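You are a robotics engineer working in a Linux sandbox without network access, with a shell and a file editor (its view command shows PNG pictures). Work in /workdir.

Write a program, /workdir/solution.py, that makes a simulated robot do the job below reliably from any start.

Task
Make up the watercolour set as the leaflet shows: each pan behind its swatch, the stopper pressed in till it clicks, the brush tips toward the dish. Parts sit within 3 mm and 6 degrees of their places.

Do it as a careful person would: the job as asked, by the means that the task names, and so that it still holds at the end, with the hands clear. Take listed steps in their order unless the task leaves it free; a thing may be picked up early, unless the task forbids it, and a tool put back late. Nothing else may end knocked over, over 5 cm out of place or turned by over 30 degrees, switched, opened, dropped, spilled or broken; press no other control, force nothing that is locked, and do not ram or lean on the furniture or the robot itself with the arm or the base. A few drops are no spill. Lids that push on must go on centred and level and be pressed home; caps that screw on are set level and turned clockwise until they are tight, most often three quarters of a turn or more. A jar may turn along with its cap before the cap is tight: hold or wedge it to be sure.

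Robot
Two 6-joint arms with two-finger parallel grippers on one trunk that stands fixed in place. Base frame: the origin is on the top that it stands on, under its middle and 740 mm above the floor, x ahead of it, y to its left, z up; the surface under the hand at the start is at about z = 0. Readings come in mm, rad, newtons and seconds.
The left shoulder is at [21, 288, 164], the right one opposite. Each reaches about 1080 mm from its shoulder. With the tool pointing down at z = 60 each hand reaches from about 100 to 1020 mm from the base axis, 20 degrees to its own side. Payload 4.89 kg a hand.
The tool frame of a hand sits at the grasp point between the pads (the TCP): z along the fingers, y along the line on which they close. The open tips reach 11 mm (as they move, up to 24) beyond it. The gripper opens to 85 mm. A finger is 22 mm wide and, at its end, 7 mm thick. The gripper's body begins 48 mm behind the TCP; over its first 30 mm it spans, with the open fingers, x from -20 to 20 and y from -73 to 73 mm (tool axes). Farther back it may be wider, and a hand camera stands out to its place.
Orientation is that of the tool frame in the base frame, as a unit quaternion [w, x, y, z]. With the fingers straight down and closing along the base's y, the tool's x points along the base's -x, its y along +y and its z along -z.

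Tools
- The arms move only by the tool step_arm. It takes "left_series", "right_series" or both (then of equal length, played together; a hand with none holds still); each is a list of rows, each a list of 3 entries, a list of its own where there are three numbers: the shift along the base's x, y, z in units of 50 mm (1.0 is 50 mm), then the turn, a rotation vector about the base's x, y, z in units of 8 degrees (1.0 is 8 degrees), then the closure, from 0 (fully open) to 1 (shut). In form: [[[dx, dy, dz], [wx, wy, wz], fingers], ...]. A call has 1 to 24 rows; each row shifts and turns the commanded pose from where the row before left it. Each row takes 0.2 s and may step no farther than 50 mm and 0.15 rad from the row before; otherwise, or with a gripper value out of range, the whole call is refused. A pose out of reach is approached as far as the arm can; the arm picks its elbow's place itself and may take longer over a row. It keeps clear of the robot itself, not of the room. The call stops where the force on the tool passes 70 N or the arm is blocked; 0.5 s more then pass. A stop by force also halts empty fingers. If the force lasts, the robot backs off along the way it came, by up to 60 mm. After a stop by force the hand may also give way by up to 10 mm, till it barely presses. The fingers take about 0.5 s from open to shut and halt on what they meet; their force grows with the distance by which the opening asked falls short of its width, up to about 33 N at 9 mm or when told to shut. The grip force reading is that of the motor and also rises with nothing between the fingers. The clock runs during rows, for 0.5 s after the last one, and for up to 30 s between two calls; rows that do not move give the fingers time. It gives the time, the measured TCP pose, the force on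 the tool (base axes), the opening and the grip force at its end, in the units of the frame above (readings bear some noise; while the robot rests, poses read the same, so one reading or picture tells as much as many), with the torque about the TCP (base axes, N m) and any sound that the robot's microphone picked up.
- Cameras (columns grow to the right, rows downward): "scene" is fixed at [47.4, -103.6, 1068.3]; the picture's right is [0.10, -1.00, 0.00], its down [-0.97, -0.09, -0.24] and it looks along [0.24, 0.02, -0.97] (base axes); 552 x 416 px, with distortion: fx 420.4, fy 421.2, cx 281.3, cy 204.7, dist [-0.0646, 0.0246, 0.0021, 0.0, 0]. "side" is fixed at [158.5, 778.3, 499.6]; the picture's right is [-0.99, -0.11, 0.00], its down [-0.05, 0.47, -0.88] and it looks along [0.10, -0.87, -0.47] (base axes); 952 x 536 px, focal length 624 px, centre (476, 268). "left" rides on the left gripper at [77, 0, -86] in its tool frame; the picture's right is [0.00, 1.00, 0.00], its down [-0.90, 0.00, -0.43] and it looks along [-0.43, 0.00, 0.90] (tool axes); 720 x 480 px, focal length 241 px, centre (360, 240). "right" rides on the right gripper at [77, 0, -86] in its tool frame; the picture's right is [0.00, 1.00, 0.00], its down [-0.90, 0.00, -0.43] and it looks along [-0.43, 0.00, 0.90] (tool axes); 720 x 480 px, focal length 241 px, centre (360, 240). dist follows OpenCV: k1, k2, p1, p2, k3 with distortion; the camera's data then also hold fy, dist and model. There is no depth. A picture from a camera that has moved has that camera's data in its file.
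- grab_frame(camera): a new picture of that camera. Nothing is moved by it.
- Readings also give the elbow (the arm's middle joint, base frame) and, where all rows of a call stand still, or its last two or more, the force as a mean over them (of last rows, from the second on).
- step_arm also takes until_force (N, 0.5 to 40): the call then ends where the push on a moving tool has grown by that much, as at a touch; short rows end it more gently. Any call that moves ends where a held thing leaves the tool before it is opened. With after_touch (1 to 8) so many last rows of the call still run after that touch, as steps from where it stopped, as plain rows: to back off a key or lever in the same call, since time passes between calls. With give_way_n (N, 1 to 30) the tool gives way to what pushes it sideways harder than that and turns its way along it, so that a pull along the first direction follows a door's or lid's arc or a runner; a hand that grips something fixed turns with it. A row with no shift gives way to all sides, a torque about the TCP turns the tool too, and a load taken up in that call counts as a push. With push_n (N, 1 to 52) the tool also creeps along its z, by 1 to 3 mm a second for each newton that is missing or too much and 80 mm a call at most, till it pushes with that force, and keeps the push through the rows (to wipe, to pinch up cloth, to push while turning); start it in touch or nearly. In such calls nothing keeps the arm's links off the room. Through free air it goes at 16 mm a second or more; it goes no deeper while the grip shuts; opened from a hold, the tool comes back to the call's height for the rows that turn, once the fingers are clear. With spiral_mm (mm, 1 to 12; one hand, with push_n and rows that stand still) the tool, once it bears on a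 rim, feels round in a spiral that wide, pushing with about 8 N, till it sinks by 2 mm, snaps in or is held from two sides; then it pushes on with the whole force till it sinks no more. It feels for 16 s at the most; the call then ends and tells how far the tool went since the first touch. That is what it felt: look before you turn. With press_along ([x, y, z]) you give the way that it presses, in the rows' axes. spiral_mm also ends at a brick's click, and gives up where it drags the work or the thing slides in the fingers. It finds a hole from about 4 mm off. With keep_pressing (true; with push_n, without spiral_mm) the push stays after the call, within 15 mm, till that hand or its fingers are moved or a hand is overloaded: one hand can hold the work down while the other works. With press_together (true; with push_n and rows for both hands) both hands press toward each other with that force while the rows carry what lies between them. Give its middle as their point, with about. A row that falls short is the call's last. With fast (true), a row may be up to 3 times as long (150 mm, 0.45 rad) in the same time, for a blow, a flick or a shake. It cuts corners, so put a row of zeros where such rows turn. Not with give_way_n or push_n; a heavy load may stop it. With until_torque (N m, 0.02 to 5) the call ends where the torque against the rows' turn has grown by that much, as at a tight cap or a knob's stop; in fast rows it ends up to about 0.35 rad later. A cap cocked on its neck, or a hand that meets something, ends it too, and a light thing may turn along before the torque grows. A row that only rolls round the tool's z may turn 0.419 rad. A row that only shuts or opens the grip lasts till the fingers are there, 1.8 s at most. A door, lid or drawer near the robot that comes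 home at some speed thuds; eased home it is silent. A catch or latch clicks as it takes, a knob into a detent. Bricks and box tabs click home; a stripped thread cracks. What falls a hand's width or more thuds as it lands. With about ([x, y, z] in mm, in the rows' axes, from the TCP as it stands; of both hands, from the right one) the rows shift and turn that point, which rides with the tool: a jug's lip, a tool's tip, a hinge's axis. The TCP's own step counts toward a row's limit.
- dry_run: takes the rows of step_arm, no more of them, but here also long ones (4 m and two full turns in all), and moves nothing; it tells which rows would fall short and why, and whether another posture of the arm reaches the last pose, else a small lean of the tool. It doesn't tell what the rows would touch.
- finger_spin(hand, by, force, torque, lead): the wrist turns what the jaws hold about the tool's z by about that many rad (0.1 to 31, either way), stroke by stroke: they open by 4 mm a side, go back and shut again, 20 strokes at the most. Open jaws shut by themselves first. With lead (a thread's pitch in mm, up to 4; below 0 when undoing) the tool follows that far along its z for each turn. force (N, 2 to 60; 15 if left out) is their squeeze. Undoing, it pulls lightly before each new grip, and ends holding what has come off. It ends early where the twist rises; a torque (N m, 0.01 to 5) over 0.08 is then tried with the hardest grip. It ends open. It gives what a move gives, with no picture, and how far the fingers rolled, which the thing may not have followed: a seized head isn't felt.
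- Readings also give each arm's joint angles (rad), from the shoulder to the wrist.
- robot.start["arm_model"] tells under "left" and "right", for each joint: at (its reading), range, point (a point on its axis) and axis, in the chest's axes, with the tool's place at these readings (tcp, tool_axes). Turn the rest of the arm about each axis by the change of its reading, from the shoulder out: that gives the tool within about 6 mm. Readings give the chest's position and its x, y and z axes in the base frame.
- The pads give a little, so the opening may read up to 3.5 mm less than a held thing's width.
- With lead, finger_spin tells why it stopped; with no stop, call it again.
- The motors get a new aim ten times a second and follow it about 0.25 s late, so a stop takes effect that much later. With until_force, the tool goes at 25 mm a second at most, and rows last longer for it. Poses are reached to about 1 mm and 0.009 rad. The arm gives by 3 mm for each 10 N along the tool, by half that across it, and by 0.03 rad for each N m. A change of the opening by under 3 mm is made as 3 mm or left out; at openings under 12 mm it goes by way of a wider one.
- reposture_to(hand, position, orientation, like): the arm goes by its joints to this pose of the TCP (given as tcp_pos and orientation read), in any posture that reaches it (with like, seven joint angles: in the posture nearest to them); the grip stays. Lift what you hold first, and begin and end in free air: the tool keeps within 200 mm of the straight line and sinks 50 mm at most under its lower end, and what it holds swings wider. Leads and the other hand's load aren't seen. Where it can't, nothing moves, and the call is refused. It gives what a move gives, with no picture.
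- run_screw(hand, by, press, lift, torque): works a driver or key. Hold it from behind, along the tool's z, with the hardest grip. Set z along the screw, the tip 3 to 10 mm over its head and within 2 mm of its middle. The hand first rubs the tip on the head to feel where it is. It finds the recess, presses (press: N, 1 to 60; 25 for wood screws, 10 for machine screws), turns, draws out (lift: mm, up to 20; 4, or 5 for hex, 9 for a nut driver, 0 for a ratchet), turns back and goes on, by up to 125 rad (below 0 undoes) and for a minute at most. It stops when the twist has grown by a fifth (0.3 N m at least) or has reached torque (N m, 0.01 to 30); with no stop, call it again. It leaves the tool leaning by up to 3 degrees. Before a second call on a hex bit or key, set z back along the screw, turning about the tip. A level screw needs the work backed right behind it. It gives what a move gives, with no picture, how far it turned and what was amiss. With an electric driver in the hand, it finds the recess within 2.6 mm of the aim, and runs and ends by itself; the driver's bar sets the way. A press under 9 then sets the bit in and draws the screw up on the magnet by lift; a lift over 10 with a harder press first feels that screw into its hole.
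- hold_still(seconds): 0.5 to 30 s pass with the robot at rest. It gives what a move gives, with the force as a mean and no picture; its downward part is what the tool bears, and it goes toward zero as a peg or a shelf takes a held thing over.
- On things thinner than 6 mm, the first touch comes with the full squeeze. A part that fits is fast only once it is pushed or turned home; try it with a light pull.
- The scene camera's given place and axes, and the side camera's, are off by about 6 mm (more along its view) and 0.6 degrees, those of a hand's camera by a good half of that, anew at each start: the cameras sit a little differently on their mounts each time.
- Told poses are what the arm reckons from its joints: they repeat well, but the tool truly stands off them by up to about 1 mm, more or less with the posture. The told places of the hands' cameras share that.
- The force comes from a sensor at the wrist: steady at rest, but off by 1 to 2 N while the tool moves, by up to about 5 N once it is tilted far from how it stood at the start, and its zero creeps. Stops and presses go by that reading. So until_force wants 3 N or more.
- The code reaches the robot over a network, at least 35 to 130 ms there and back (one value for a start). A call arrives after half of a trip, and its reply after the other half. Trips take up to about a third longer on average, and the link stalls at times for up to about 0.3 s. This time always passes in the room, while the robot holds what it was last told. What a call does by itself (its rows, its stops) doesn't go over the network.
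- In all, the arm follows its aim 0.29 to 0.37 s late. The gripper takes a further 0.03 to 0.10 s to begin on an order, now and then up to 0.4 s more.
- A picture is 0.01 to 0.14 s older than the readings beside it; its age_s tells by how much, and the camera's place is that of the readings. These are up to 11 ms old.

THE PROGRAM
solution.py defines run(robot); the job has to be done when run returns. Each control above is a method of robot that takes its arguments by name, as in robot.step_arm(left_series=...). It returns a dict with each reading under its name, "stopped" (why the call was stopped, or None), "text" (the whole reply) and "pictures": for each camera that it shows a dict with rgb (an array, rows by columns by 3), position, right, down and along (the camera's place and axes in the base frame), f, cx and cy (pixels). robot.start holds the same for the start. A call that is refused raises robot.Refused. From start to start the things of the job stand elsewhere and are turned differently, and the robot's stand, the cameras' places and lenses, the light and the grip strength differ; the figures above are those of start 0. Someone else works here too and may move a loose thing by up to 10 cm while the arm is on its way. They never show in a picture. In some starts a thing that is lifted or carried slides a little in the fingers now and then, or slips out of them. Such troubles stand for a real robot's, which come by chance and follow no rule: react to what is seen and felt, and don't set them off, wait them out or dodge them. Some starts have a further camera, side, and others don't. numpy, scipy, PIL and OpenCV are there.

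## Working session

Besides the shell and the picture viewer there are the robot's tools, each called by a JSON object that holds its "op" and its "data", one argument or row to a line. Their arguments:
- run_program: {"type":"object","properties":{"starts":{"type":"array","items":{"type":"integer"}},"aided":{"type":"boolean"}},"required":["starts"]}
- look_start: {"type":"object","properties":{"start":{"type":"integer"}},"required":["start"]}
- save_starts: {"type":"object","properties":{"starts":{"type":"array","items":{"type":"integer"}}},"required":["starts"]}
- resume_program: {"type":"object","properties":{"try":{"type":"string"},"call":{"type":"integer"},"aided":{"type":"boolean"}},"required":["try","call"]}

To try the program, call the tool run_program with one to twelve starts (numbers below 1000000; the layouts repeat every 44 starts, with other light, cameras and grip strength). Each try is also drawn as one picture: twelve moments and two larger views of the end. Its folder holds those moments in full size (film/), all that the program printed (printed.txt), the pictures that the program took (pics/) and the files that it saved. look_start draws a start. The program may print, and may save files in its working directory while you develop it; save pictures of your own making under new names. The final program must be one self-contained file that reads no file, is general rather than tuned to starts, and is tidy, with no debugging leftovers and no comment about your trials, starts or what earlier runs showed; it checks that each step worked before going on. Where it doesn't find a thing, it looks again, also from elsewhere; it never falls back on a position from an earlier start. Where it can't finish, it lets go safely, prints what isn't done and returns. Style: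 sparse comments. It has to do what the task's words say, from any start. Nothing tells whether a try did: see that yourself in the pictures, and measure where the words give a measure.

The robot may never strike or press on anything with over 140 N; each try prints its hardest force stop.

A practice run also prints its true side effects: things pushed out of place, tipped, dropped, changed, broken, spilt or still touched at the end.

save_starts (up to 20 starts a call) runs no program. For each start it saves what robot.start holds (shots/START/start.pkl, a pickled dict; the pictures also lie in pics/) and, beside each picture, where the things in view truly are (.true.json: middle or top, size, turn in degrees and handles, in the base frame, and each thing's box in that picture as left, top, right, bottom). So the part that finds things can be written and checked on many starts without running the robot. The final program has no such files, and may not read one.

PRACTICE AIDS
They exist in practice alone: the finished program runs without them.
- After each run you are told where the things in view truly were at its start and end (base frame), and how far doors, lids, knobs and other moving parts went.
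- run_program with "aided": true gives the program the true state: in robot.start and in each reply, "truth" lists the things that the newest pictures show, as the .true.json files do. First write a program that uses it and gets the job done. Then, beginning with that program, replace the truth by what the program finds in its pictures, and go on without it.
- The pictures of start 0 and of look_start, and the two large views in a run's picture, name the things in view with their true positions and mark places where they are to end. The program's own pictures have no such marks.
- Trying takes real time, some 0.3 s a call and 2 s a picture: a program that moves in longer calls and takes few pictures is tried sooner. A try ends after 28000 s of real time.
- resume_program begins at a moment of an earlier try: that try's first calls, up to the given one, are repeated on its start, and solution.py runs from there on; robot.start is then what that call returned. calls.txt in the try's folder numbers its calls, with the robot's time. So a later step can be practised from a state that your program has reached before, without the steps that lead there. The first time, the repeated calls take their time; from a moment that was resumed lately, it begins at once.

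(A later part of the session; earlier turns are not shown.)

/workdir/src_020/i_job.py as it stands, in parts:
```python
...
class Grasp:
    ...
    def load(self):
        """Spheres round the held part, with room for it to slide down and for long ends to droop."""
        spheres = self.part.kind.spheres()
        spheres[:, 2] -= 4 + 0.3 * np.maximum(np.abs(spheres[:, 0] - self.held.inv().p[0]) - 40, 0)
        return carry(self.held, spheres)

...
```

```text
                                                                                                                                                                                                                                                                                                                                                                                                                                                                                                                                                                                                                                                                                                                                                                                                                                                                                                                                                                                                                                                                                                                                                                                                                                                                                                                                                                                                                                                                                                                                                                                                                                                                                                                                                                                                                                                                                                                                                                                                          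                                                                                                                                                                                                                                                                                                                                                                                                                                                                                                                                                                                     
end

start 71: the program ran to its end; ended at 623 s after 520 calls; force stops 0; side effects: none; picture: runs/020_start71/film.png
truly, at the start (base frame, mm): yellow paint pan middle [359.0, 68.0, 8.0], turned -67.0 degrees; orange paint pan middle [185.0, 28.0, 8.0], turned -93.0 degrees; red paint pan middle [421.0, 194.0, 8.0], turned -95.0 degrees; pink paint pan middle [348.0, 267.0, 8.0], turned -128.0 degrees; purple paint pan middle [445.0, 92.0, 8.0], turned -107.0 degrees; blue paint pan middle [178.0, 242.0, 8.0], turned -135.0 degrees; teal paint pan middle [236.0, 87.0, 8.0], turned -79.0 degrees; green paint pan middle [399.0, 150.0, 8.0], turned -122.0 degrees; beige paint pan middle [345.0, 190.0, 8.0], turned -98.0 degrees; brown paint pan middle [430.0, 284.0, 8.0], turned -87.0 degrees; grey paint pan middle [303.0, 73.0, 8.0], turned -96.0 degrees; black paint pan middle [268.0, 135.0, 8.0], turned -69.0 degrees; mixing dish middle [217.0, -285.0, 9.0], turned -112.0 degrees; water pot middle [147.0, -50.0, 21.0], turned 20.0 degrees; brush rest middle [338.0, -317.0, 12.0], turned 149.0 degrees; small cane brush middle [443.0, -352.0, 24.0], turned -90.0 degrees
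truly, at the end (base frame, mm): yellow paint pan middle [419.0, 8.0, 20.0], turned -90.0 degrees; orange paint pan middle [419.0, -19.0, 20.0], turned -90.0 degrees; red paint pan middle [419.0, -46.0, 20.0], turned -90.0 degrees; pink paint pan middle [419.0, -73.0, 20.0], turned -90.0 degrees; purple paint pan middle [419.0, -100.0, 20.0], turned -90.0 degrees; blue paint pan middle [419.0, -127.0, 20.0], turned 90.0 degrees; teal paint pan middle [367.0, 8.0, 20.0], turned 89.0 degrees; green paint pan middle [367.0, -19.0, 20.0], turned -90.0 degrees; beige paint pan middle [367.0, -46.0, 20.0], turned 90.0 degrees; brown paint pan middle [367.0, -73.0, 20.0], turned -90.0 degrees; grey paint pan middle [367.0, -100.0, 20.0], turned -90.0 degrees; black paint pan middle [367.0, -127.0, 20.0], turned -90.0 degrees; mixing dish middle [315.0, -188.0, 21.0], turned -85.0 degrees; water pot middle [403.0, -188.0, 33.0], turned -161.0 degrees; brush rest middle [302.0, -12.0, 24.0], turned -90.0 degrees; small cane brush middle [317.0, -65.0, 36.0], turned -90.0 degrees
                                                                                                                                                                                                                                                                                                                                                                                                                                                                                                                                                                                                                                                                                                                                                                                                                                                                                                                                                                                                                                                                                                                                                                                                                                                                                                                                                              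                                                                                                                                                                                                                                                                                                                                                                                                                                                                                                                                                                                                                                                                                                                                                                                                                                                                                                                                                                                                                                                                                                                                                                                                                                 
end

start 72: the program ran to its end; ended at 619 s after 526 calls; force stops 0; side effects: none; picture: runs/020_start72/film.png
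truly, at the start (base frame, mm): yellow paint pan middle [352.0, 188.0, 8.0], turned -100.0 degrees; orange paint pan middle [169.0, 159.0, 8.0], turned -79.0 degrees; red paint pan middle [488.0, 256.0, 8.0], turned -101.0 degrees; pink paint pan middle [413.0, 281.0, 8.0], turned -89.0 degrees; purple paint pan middle [401.0, 167.0, 8.0], turned -96.0 degrees; blue paint pan middle [235.0, 289.0, 8.0], turned -59.0 degrees; teal paint pan middle [355.0, 274.0, 8.0], turned -114.0 degrees; green paint pan middle [489.0, 155.0, 8.0], turned -69.0 degrees; beige paint pan middle [215.0, 209.0, 8.0], turned -128.0 degrees; brown paint pan middle [324.0, 372.0, 8.0], turned 55.0 degrees; grey paint pan middle [208.0, 56.0, 8.0], turned -64.0 degrees; black paint pan middle [426.0, 218.0, 8.0], turned -87.0 degrees; mixing dish middle [277.0, -341.0, 9.0], turned -73.0 degrees; water pot middle [169.0, -237.0, 21.0], turned 71.0 degrees; brush rest middle [140.0, -69.0, 12.0], turned 56.0 degrees; small cane brush middle [443.0, -252.0, 24.0], turned -90.0 degrees
truly, at the end (base frame, mm): yellow paint pan middle [419.0, 107.0, 20.0], turned -90.0 degrees; orange paint pan middle [420.0, 81.0, 20.0], turned 90.0 degrees; red paint pan middle [419.0, 54.0, 20.0], turned -90.0 degrees; pink paint pan middle [419.0, 27.0, 20.0], turned -90.0 degrees; purple paint pan middle [419.0, -1.0, 20.0], turned -90.0 degrees; blue paint pan middle [419.0, -28.0, 20.0], turned -89.0 degrees; teal paint pan middle [368.0, 108.0, 20.0], turned -90.0 degrees; green paint pan middle [368.0, 81.0, 20.0], turned 90.0 degrees; beige paint pan middle [367.0, 54.0, 20.0], turned -90.0 degrees; brown paint pan middle [367.0, 27.0, 20.0], turned 90.0 degrees; grey paint pan middle [367.0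, -1.0, 20.0], turned -90.0 degrees; black paint pan middle [367.0, -27.0, 20.0], turned -90.0 degrees; mixing dish middle [315.0, -87.0, 21.0], turned 166.0 degrees; water pot middle [403.0, -88.0, 33.0], turned 75.0 degrees; brush rest middle [302.0, 88.0, 24.0], turned 90.0 degrees; small cane brush middle [317.0, 35.0, 36.0], turned -90.0 degrees
                                                                                                                                                                                                                                                                                                                                                                                                                                                                                                                                                                                                                                                                                                                                                                                                                                                                                                                                                                                                                                                                                                                                                                                                                                                                                                                                                                                                                                                                                                                                                                                                                                                                                                                                                                                                                                                                                                                                                                                                                                                                                                                               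                                                                                                                                                                                                                                                                                                                                                                                                                                                                
end

start 103: the program ran to its end; ended at 716 s after 575 calls; force stops 0; side effects: none; picture: runs/020_start103/film.png
truly, at the start (base frame, mm): yellow paint pan middle [167.0, 92.0, 8.0], turned -59.0 degrees; orange paint pan middle [178.0, 167.0, 8.0], turned -89.0 degrees; red paint pan middle [371.0, 333.0, 8.0], turned -97.0 degrees; pink paint pan middle [348.0, 432.0, 8.0], turned -103.0 degrees; purple paint pan middle [306.0, 225.0, 8.0], turned -108.0 degrees; blue paint pan middle [207.0, 394.0, 8.0], turned -86.0 degrees; teal paint pan middle [310.0, 345.0, 8.0], turned -7.0 degrees; green paint pan middle [362.0, 241.0, 8.0], turned -146.0 degrees; beige paint pan middle [204.0, 289.0, 8.0], turned -128.0 degrees; brown paint pan middle [414.0, 379.0, 8.0], turned 103.0 degrees; grey paint pan middle [110.0, 135.0, 8.0], turned 82.0 degrees; black paint pan middle [264.0, 286.0, 8.0], turned -89.0 degrees; mixing dish middle [111.0, -159.0, 9.0], turned -119.0 degrees; water pot middle [559.0, -169.0, 21.0], turned -126.0 degrees; brush rest middle [242.0, -174.0, 12.0], turned -144.0 degrees; small cane brush middle [393.0, -202.0, 24.0], turned -90.0 degrees
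truly, at the end (base frame, mm): yellow paint pan middle [369.0, 158.0, 20.0], turned 90.0 degrees; orange paint pan middle [369.0, 131.0, 20.0], turned 90.0 degrees; red paint pan middle [370.0, 104.0, 20.0], turned -90.0 degrees; pink paint pan middle [369.0, 77.0, 20.0], turned -90.0 degrees; purple paint pan middle [369.0, 50.0, 20.0], turned 90.0 degrees; blue paint pan middle [369.0, 23.0, 20.0], turned 89.0 degrees; teal paint pan middle [317.0, 158.0, 20.0], turned 90.0 degrees; green paint pan middle [318.0, 131.0, 20.0], turned -90.0 degrees; beige paint pan middle [318.0, 104.0, 20.0], turned 91.0 degrees; brown paint pan middle [317.0, 77.0, 20.0], turned 90.0 degrees; grey paint pan middle [317.0, 50.0, 20.0], turned 90.0 degrees; black paint pan middle [317.0, 23.0, 20.0], turned -90.0 degrees; mixing dish middle [266.0, -37.0, 21.0], turned -126.0 degrees; water pot middle [354.0, -38.0, 33.0], turned 112.0 degrees; brush rest middle [253.0, 138.0, 24.0], turned 90.0 degrees; small cane brush middle [268.0, 85.0, 36.0], turned -90.0 degrees
                                                                                                                                                                                                                                                                                                                                                                                                                                                                                                                                                                                                                                                                                                                                                                                                                                                                                                                                                                                                                                                                                                                                                                                                                                                                                                                                                                             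                                                                                                                                                                                                                                                                                                                                                                                                                                                                                                                                                                                                                                                                                                                                                                                                                                                                                                                                                                                                                                                                                                                                                                                                                  
end
```

```bash
cd /workdir && N=30 python st.py 020 2>&1 | cut -c1-220 | head -120; tail -n1 runs/020_start*/printed.txt | grep -v '^$' | paste - - | cut -c1-120
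```

```text
== 020_start57 retries 2/19
    v90 (right,180,0p0) The set is made up.
== 020_start61 retries 3/19
    v72 stopper pre 0.0 [0. 0.]
    v72 (right,330,-12p0) stopper: the stopper is not where it was
    v95 (right,0,0p0) The set is made up.
== 020_start64 retries 2/19
    v38 teal pan hand 1.0 slid [-0.  -0.  -1.6] [-0. -0.  0.]
    v91 (right,180,0p0) The set is made up.
== 020_start65 retries 5/19
    v18 orange pan hand 1.0 slid [-0.   0.1 -2.2] [-0.  0. -1.]
    v19 orange pan hand 1.0 slid [-0.   0.1 -2.2] [-0.  0. -1.]
    v20 orange pan hand 1.0 slid [-0.   0.1 -2.2] [-0.  0. -1.]
    v21 orange pan hand 1.0 slid [-0.   0.1 -2.2] [-0.  0. -1.]
    v21 orange pan down 3
    v22 orange pan hand 1.0 slid [-0.   0.1 -2.2] [-0.  0. -1.]
    v22 orange pan down 4
    v23 orange pan hand 1.0 slid [-0.   0.1 -2.2] [-0.  0. -1.]
    v23 orange pan down 5
    v24 orange pan hand 1.0 slid [-0.   0.1 -2.2] [-0.  0. -1.]
    v24 orange pan down 6
    v25 orange pan hand 1.0 slid [-0.   0.1 -2.2] [-0.  0. -1.]
    v25 orange pan down 7
    v26 orange pan hand 1.0 slid [-0.   0.1 -2.2] [-0.  0. -1.]
    v26 orange pan down 8
    v27 orange pan hand 1.0 slid [-0.   0.1 -2.2] [-0.  0. -1.]
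    v27 orange pan down 9
    v56 beige pan pre 0.0 [0. 0.]
    v56 (left,0,0p0) beige pan: the beige pan is not where it was
    v104 (right,180,0p0) The set is made up.
== 020_start66 retries 0/19
    v88 (right,180,0p0) The set is made up.
== 020_start67 retries 1/19
    v62 STOP 361.1 [ 359.8 -129.6   90.4] stopped in row 8 (right hand): the held thing left the tool; the commanded pose is now the measured one
    v62 (right,45,0p0) pot: stopped in row 8 (right hand): the held thing left the tool; the commanded pose is now the measured one
    v64 (right,45,0p0) fallen pot [42. 40. 40.] [ 358.41 -188.09    0.  ] -72.97 0.0 1.0 [-0.15  0.  ]
    v95 (right,180,0p0) The set is made up.
== 020_start68 retries 3/19
    v21 orange pan down 3
    v93 (right,180,0p0) The set is made up.
== 020_start69 retries 0/19
    v16 orange pan pre 0.0 [0. 0.]
    v16 (left,180,0p0) orange pan: the orange pan is not where it was
    v92 (right,180,0p0) The set is made up.
== 020_start70 retries 0/19
    v16 (left,180,0p0) orange pan: the fingers missed the orange pan
    v91 (right,180,0p0) The set is made up.
== 020_start71 retries 2/19
    v68 dish pre 0.0 [0. 0.]
    v68 (right,60,-12p0) dish: the dish is not where it was
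    v95 (right,0,0p0) The set is made up.
== 020_start72 retries 4/19
    v37 blue pan hand 1.0 slid [-0.   0.  -2.1] [ 0.  0. -0.]
    v43 green pan pre 0.0 [0. 0.]
    v43 (left,180,0p0) green pan: the green pan is not where it was
    v57 brown pan hand 1.0 slid [-0.  -0.1 -2.7] [ 0. -0. -0.]
    v58 brown pan hand 1.0 slid [-0.  -0.  -2.7] [ 0. -0. -0.]
    v59 brown pan hand 1.0 slid [-0.  -0.1 -2.7] [ 0. -0. -0.]
    v60 brown pan hand 1.0 slid [-0.  -0.  -2.7] [ 0. -0. -0.]
    v60 brown pan down 3
    v99 (right,180,0p0) The set is made up.
== 020_start103 retries 5/19
    v17 yellow pan down 3
    v56 brown pan pre 0.0 [0. 0.]
    v56 (left,0,0p0) brown pan: the brown pan is not where it was
    v100 (right,180,0p0) The set is made up.
==> runs/020_start103/printed.txt <==	end
==> runs/020_start57/printed.txt <==	end
==> runs/020_start61/printed.txt <==	end
==> runs/020_start64/printed.txt <==	end
==> runs/020_start65/printed.txt <==	end
==> runs/020_start66/printed.txt <==	end
==> runs/020_start67/printed.txt <==	end
==> runs/020_start68/printed.txt <==	end
==> runs/020_start69/printed.txt <==	end
==> runs/020_start70/printed.txt <==	end
==> runs/020_start71/printed.txt <==	end
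==> runs/020_start72/printed.txt <==	end
```

View /workdir/runs/020_start64/film.png

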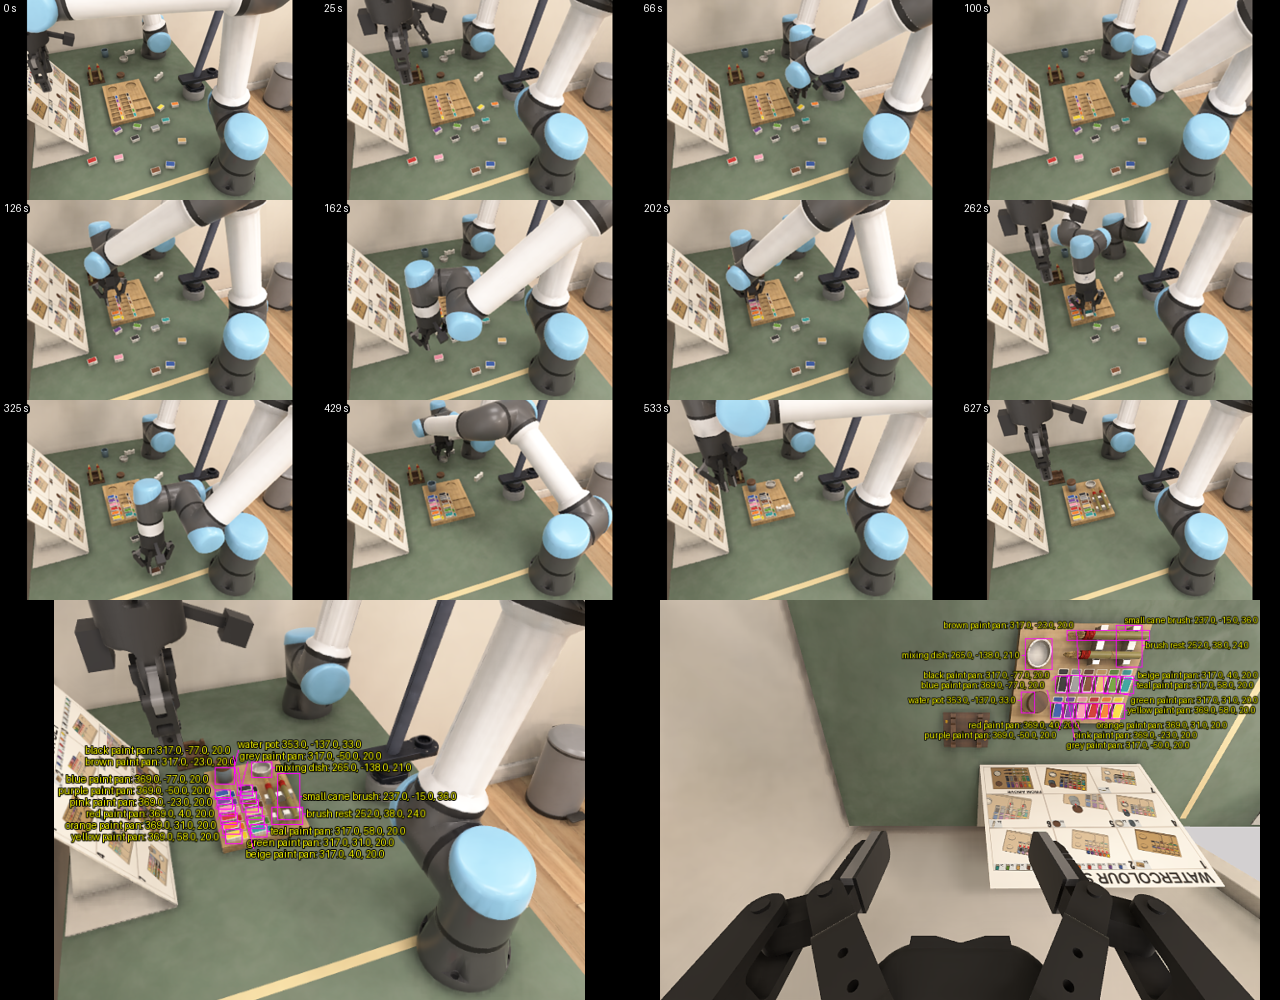

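View /workdir/runs/020_start70/film.png

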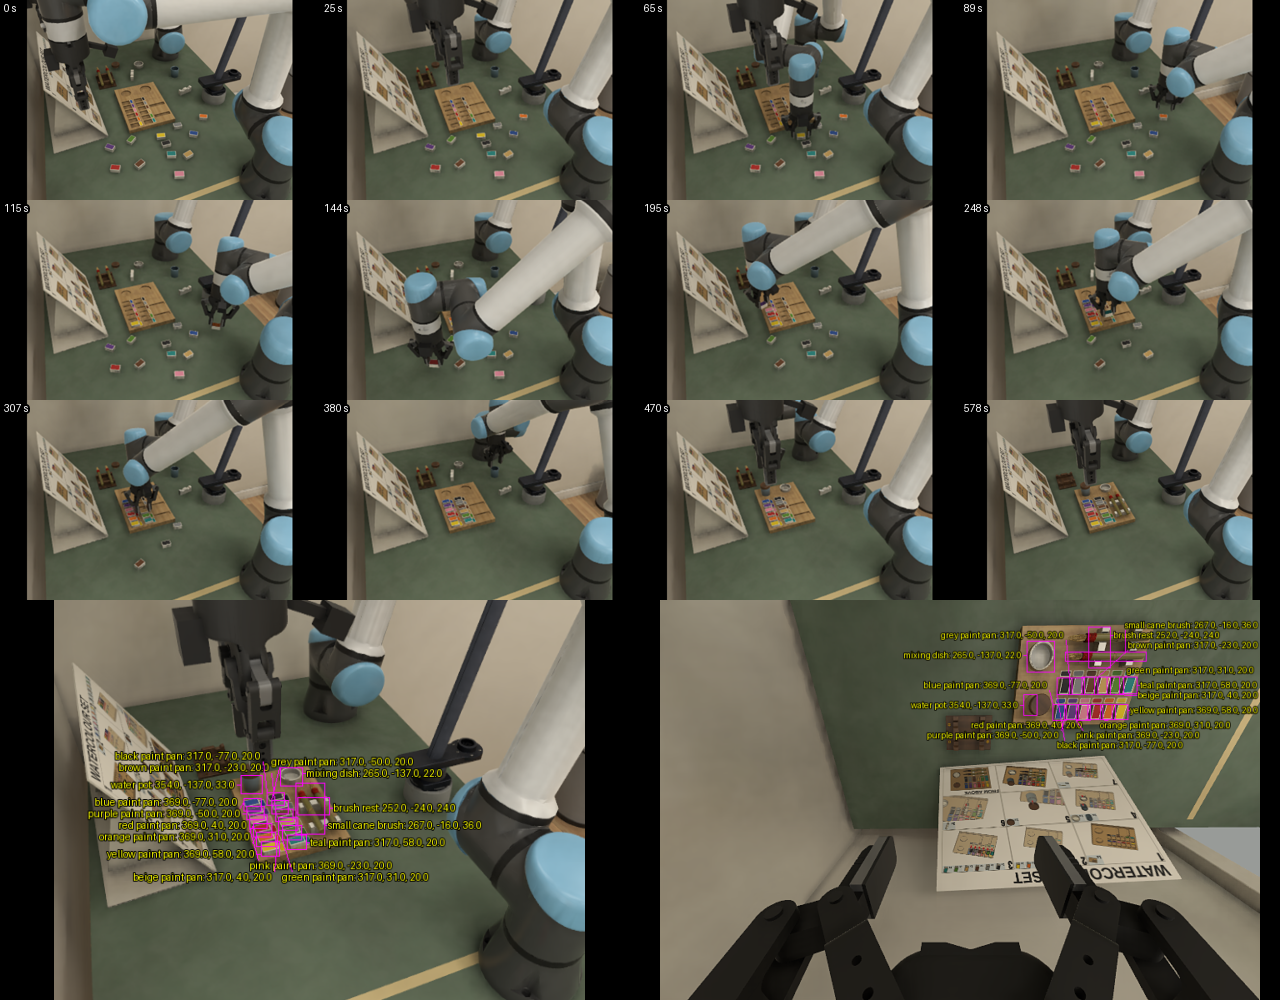

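```bash
cd /workdir && python - <<'E'
import json,glob,collections
c=collections.Counter()
for f in glob.glob('shots/*/pics/*.true.json'):
    d=json.load(open(f))
    L=d if isinstance(d,list) else d.get('things',d)
    for t in L:
        if 'brush' in t.get('name',''):
            c[(t['name'],tuple(t.get('size',())))]+=1
print(c)
print(json.dumps(L[:2])[:600])
E
grep -n "down\|hand" runs/020_start65/printed.txt | sed -n 1,30p | cut -c1-200; grep -n -B6 -A6 "fingers missed" runs/020_start70/printed.txt | cut -c1-200
```

```text
Counter({('brush rest', (14.0, 62.0, 24.0)): 132, ('small cane brush', (154.0, 14.0, 14.0)): 128})
[{"name": "yellow paint pan", "centre": [352.0, 188.0, 8.0], "size": [20.0, 31.0, 15.0], "yaw": -100.0, "tilt": 0, "foot_top_z": [0.0, 15.0]}, {"name": "orange paint pan", "centre": [169.0, 159.0, 8.0], "size": [20.0, 31.0, 15.0], "yaw": -79.0, "tilt": 0, "foot_top_z": [0.0, 15.0]}]
25:  hand 1.0 slid [-0.   -0.    0.05] [-0.    0.01  0.06] rel [ 0.57  0.06 16.05] [-0.09 -0.16  0.23]
26:  down 0 aim [0. 0.] end [ 0.21 -0.52  0.35] [-1.19  1.31  5.9 ] [0.   0.04 0.  ]
34:  hand 1.0 slid [-0.    0.11 -2.22] [-0.04  0.01 -0.58] rel [ 0.44 -1.12 14.38] [ 1.25  0.16 -0.79]
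35:  down 0 aim [0. 0.] end [ 0.37 -0.22  4.07] [0.89 0.43 0.  ] [-0.06  0.13 -0.02]
37:  hand 1.0 slid [-0.01  0.13 -2.22] [-0.04  0.03 -0.61] rel [-0.24  0.17  4.  ] [0.04 0.05 0.09]
38:  down 1 aim [-0.5  0. ] end [0.32 0.47 4.49] [ 1.6  -0.28  1.1 ] [-0.06  0.09  0.02]
40:  hand 1.0 slid [-0.01  0.11 -2.21] [-0.04  0.03 -0.6 ] rel [ 0.08 -0.56  4.49] [0.08 0.08 0.12]
41:  down 2 aim [-1.  0.] end [ 0.7  -0.59  4.8 ] [ 1.6  -0.08  0.4 ] [-0.08  0.07  0.02]
43:  hand 1.0 slid [-0.01  0.12 -2.22] [-0.04  0.03 -0.63] rel [0.31 0.36 4.7 ] [0.06 0.08 0.12]
44:  down 3 aim [-1.  0.] end [-0.24  0.17  5.39] [ 0.7  -0.29  1.  ] [ 0.02  0.11 -0.01]
46:  hand 1.0 slid [-0.01  0.13 -2.22] [-0.03  0.04 -0.56] rel [ 1.13 -0.19  5.42] [ 0.06  0.05 -0.36]
47:  down 4 aim [1.25 0.  ] end [ 0.35 -1.03  4.72] [0.28 0.81 1.2 ] [-0.05  0.09  0.  ]
49:  hand 1.0 slid [-0.03  0.12 -2.23] [-0.04  0.04 -0.6 ] rel [-1.37  0.89  4.83] [-0.18 -0.43  0.11]
50:  down 5 aim [1.25 0.25] end [-0.13  0.08  3.53] [ 1.6  -0.28 -1.2 ] [-0.01  0.05  0.01]
52:  hand 1.0 slid [-0.01  0.13 -2.2 ] [-0.04  0.04 -0.6 ] rel [-0.22  0.04  3.9 ] [ 0.05  0.11 -0.01]
53:  down 6 aim [1.25 0.25] end [-0.37 -0.33  4.4 ] [ 0.8   0.31 -0.4 ] [-0.04  0.1  -0.01]
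55:  hand 1.0 slid [-0.01  0.12 -2.21] [-0.04  0.03 -0.59] rel [-0.52 -0.02  3.99] [ 0.03  0.04 -0.08]
56:  down 7 aim [1.5  0.25] end [-0.67 -0.67  4.28] [-0.11  0.4   0.7 ] [-0.04  0.06  0.01]
58:  hand 1.0 slid [-0.01  0.12 -2.22] [-0.04  0.04 -0.63] rel [-0.98  0.54  4.4 ] [ 0.01  0.01 -0.11]
59:  down 8 aim [1.25 0.5 ] end [-0.36 -0.4   4.19] [ 0.2 -0.1  1.1] [-0.03  0.11  0.01]
61:  hand 1.0 slid [-0.01  0.12 -2.22] [-0.04  0.03 -0.64] rel [-0.63 -0.19  4.12] [ 0.04  0.02 -0.12]
62:  down 9 aim [1.5  0.25] end [-0.35 -0.5  -0.58] [-0.3 -0.3  5.6] [-0.24  0.11  0.01]
70:  hand 1.0 slid [-0.   -0.08 -0.04] [0.   0.04 0.04] rel [ 0.68  0.56 16.77] [-0.63 -0.08  0.18]
71:  down 0 aim [0. 0.] end [-0.21  0.07  4.46] [ 0.2 -0.2 -0.2] [ 0.03  0.02 -0.02]
73:  hand 1.0 slid [-0.   -0.08 -0.04] [0.01 0.03 0.04] rel [-0.27  0.02  4.47] [0.06 0.09 0.13]
74:  down 1 aim [0.75 0.  ] end [-0.86 -0.4   0.67] [0.71 0.59 0.5 ] [-0.07  0.09  0.  ]
82:  hand 0.93 slid [-0.   -0.02  0.03] [0.   0.03 0.09] rel [ 1.46 -1.14 16.94] [0.01 0.27 0.42]
83:  down 0 aim [0. 0.] end [ 0.05  0.1  -0.26] [-0.7  -0.08  1.2 ] [ 0.06 -0.09 -0.01]
91:  hand 1.0 slid [-0.    0.01  0.01] [-0.    0.05 -0.01] rel [ 0.41 -0.54 16.71] [-0.05 -0.11 -0.12]
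92:  down 0 aim [0. 0.] end [-0.39  0.67  4.41] [-0.5 -0.2  0. ] [-0.   -0.07 -0.01]
26-  down 0 aim [0. 0.] end [-0.45  0.09  0.13] [ 1.2 -0.9  1.4] [0.09 0.15 0.01]
27-[v15]   tray 1.0 446 [ 0.06 -0.11 -0.14] 0.02
28-seated yellow pan 1.0 50 [ 0.41 -0.07 -0.  ] 0.32
29-[s1] plan orange pan ('left', 180, 0) 0 44.0 22.9 True
30-[v16] pre orange pan 1.0 50 [ 0.15 -0.16  0.  ]
31-grip 0.0 [ 0.  -0.6  0.4] at [-0.13 -0.33  0.41]
32:orange pan: the fingers missed the orange pan
33-[v17] [v18] stock orange pan [ 99.38 184.53   0.  ] 57.71 0.0 1.0 0.28
34-stock blue pan [179.01 167.04   0.  ] 57.5 0.0 1.0 0.08
35-stock beige pan [238.07 244.63   0.  ] 102.27 0.0 1.0 -0.03
36-stock grey pan [217.13 107.98   0.  ] 82.66 0.0 1.0 -0.08
37-[s2] plan orange pan ('left', 180, -12) 0 44.0 104.0 True
38-[v19] pre orange pan 1.0 50 [ 0.39 -0.37  0.  ]
```

View /workdir/start0/pics/000_scene.png

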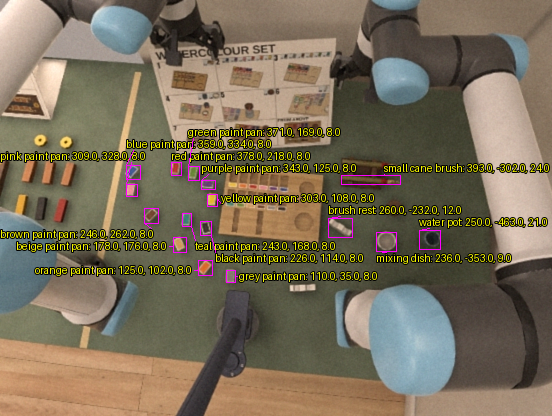

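```bash
cd /workdir && grep -n -i "brush" src/*.py | cut -c1-200; ls runs/020_start64/pics | tail -8; ls runs/020_start64; ls v | head -50
```

```text
src/a_base.py:23:# The tray: x runs from the yellow swatch toward the pot, y from the brushes toward the back row.
src/e_find.py:273:class Brush(Kind):
src/e_find.py:301:KINDS = PAN, REST, DISH, POT, STOPPER, BRUSH = Pan(), Rest(), Dish(), Pot(), Stopper(), Brush()
src/f_room.py:67:        self.parts += [Part(f'{n} brush', BRUSH, flat(*xy, NOTCH_FLOOR)) for n, xy in zip(('back', 'front'), NOTCHES)]
src/f_room.py:106:        return low > -3 and (low < 3 and pose.tilt < 0.1 or kind is BRUSH or leans_on_something)
src/f_room.py:121:    def add_stand(self, brush):
src/f_room.py:122:        self.stand += [block(brush.at_height(0) @ flat(x, 0), size)
src/h_eyes.py:137:            if part.kind is BRUSH and part.pose is not None and part.pose.p[2] > 0:
src/h_eyes.py:159:        """Rough poses for loose things of one kind. As first laid out, they stand on the table or the brush stand."""
src/h_eyes.py:161:        levels = [0.0, STAND_FLOOR] if kind is BRUSH else [0.0]
537_right.json
537_right.png
544_right.json
544_right.png
547_right.json
547_right.png
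550_right.json
550_right.png
calls.txt
film
film.png
pics
printed.txt
s000.pkl
s001.pkl
s002.pkl
s003.pkl
s004.pkl
s005.pkl
s006.pkl
s007.pkl
s008.pkl
s009.pkl
s010.pkl
s011.pkl
s012.pkl
s013.pkl
s014.pkl
s015.pkl
s016.pkl
s017.pkl
s018.pkl
solution.py
v000.pkl
v001.pkl
v002.pkl
v003.pkl
v004.pkl
v005.pkl
v006.pkl
v007.pkl
v008.pkl
v009.pkl
v010.pkl
v011.pkl
v012.pkl
v013.pkl
v014.pkl
v015.pkl
v016.pkl
v017.pkl
v018.pkl
v019.pkl
v020.pkl
v021.pkl
v022.pkl
v023.pkl
v024.pkl
v025.pkl
v026.pkl
v027.pkl
v028.pkl
v029.pkl
v030.pkl
v031.pkl
v032.pkl
v033.pkl
v034.pkl
v035.pkl
v036.pkl
v037.pkl
v038.pkl
v039.pkl
v040.pkl
v041.pkl
v042.pkl
v043.pkl
v044.pkl
v045.pkl
v046.pkl
v047.pkl
v048.pkl
v049.pkl
v050.pkl
v051.pkl
v052.pkl
v053.pkl
v054.pkl
v055.pkl
v056.pkl
v057.pkl
v058.pkl
v059.pkl
v060.pkl
v061.pkl
v062.pkl
v063.pkl
v064.pkl
v065.pkl
v066.pkl
v067.pkl
v068.pkl
v069.pkl
v070.pkl
v071.pkl
v072.pkl
v073.pkl
v074.pkl
v075.pkl
v076.pkl
v077.pkl
v078.pkl
v079.pkl
v080.pkl
v081.pkl
v082.pkl
v083.pkl
v084.pkl
v085.pkl
v086.pkl
v087.pkl
v088.pkl
v089.pkl
v090.pkl
v091.pkl
a.png
b.png
m.png
m0.png
m1.png
m2.png
```

```bash
cd /workdir && python - <<'E'
import cv2,glob,numpy as np
fs=sorted(glob.glob('runs/020_start64/pics/*_right.png'))
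print(fs[-8:])
a=cv2.imread(fs[-1]); b=cv2.imread(fs[-4]); c=cv2.imread(fs[-7]); d=cv2.imread(fs[-3])
cv2.imwrite('v/a.png',np.vstack([np.hstack([a,b]),np.hstack([c,d])]))
E
sed -n 273,301p src/e_find.py; ls runs/020_start64/film
```

```text
['runs/020_start64/pics/514_right.png', 'runs/020_start64/pics/521_right.png', 'runs/020_start64/pics/526_right.png', 'runs/020_start64/pics/531_right.png', 'runs/020_start64/pics/537_right.png', 'runs/020_start64/pics/544_right.png', 'runs/020_start64/pics/547_right.png', 'runs/020_start64/pics/550_right.png']
class Brush(Kind):
    size, period = np.array([154, 12, 12.0]), 2 * PI
    grip, turns, sway = (-22, 0, -4.0), (0, PI), 0.03
    styles = [style([0, -12, 12]), style([-24, 22]), style([0, -12], up=5.5), style([-36])]
    styles += [style([0, -12, 22, -24], along, 5.5) for along in (11, -11, 52, 30, -30, -46, 62)]
    seen_at, res, least, needs, leeway = 9, 1.5, 0.45, Rest, ANYHOW * (1, 1, 1, 0.001, 1, 1)
    handle = np.r_[cylinder(6, -75.5, 27.5), cylinder(4.5, -77, -76)][:, [2, 0, 1]] + [0, 0, 6]

    def edges(self, view, pose, colour):
        rows = edge_silhouette(view, pose, self.handle)
        arcs = [edge_circle(0, 0, x, 6.6, -RED, 28) for x in (27.5, 45)]
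        for arc, s in zip(arcs, (-1, 1)):
            arc[:, 6:9] = 0, 0, s
            arc[:, :9] = arc[:, [2, 0, 1, 5, 3, 4, 8, 6, 7]]
        arcs = np.concatenate(arcs)
        arcs = arcs[unit(arcs[:, 1:3]) @ unit((pose.inv()(view.C) - [0, 0, 6])[1:]) > 0.4]
        arcs[:, 2] += 6
        return np.r_[rows[rows[:, 0] < 24], arcs]

    def score(self, top):
        def stick(box):
            flanks = np.maximum(box(0, -25, 13, 90, 4), box(0, -25, -13, 90, 4))
            return 0.5 * (box(0, -25, 0, 100, 7) - flanks + box(1, 36, 0, 15, 7))

        return top.sweep(stick, [top.like(0.05, -0.43, 0.1), np.clip(top.red - 0.4, 0, 0.8) / 0.8],
                         np.radians(np.arange(0, 360, 5)))


KINDS = PAN, REST, DISH, POT, STOPPER, BRUSH = Pan(), Rest(), Dish(), Pot(), Stopper(), Brush()
00_0s.png
01_25s.png
02_66s.png
03_100s.png
04_126s.png
05_162s.png
06_202s.png
07_262s.png
08_325s.png
09_429s.png
10_533s.png
11_627s.png
```

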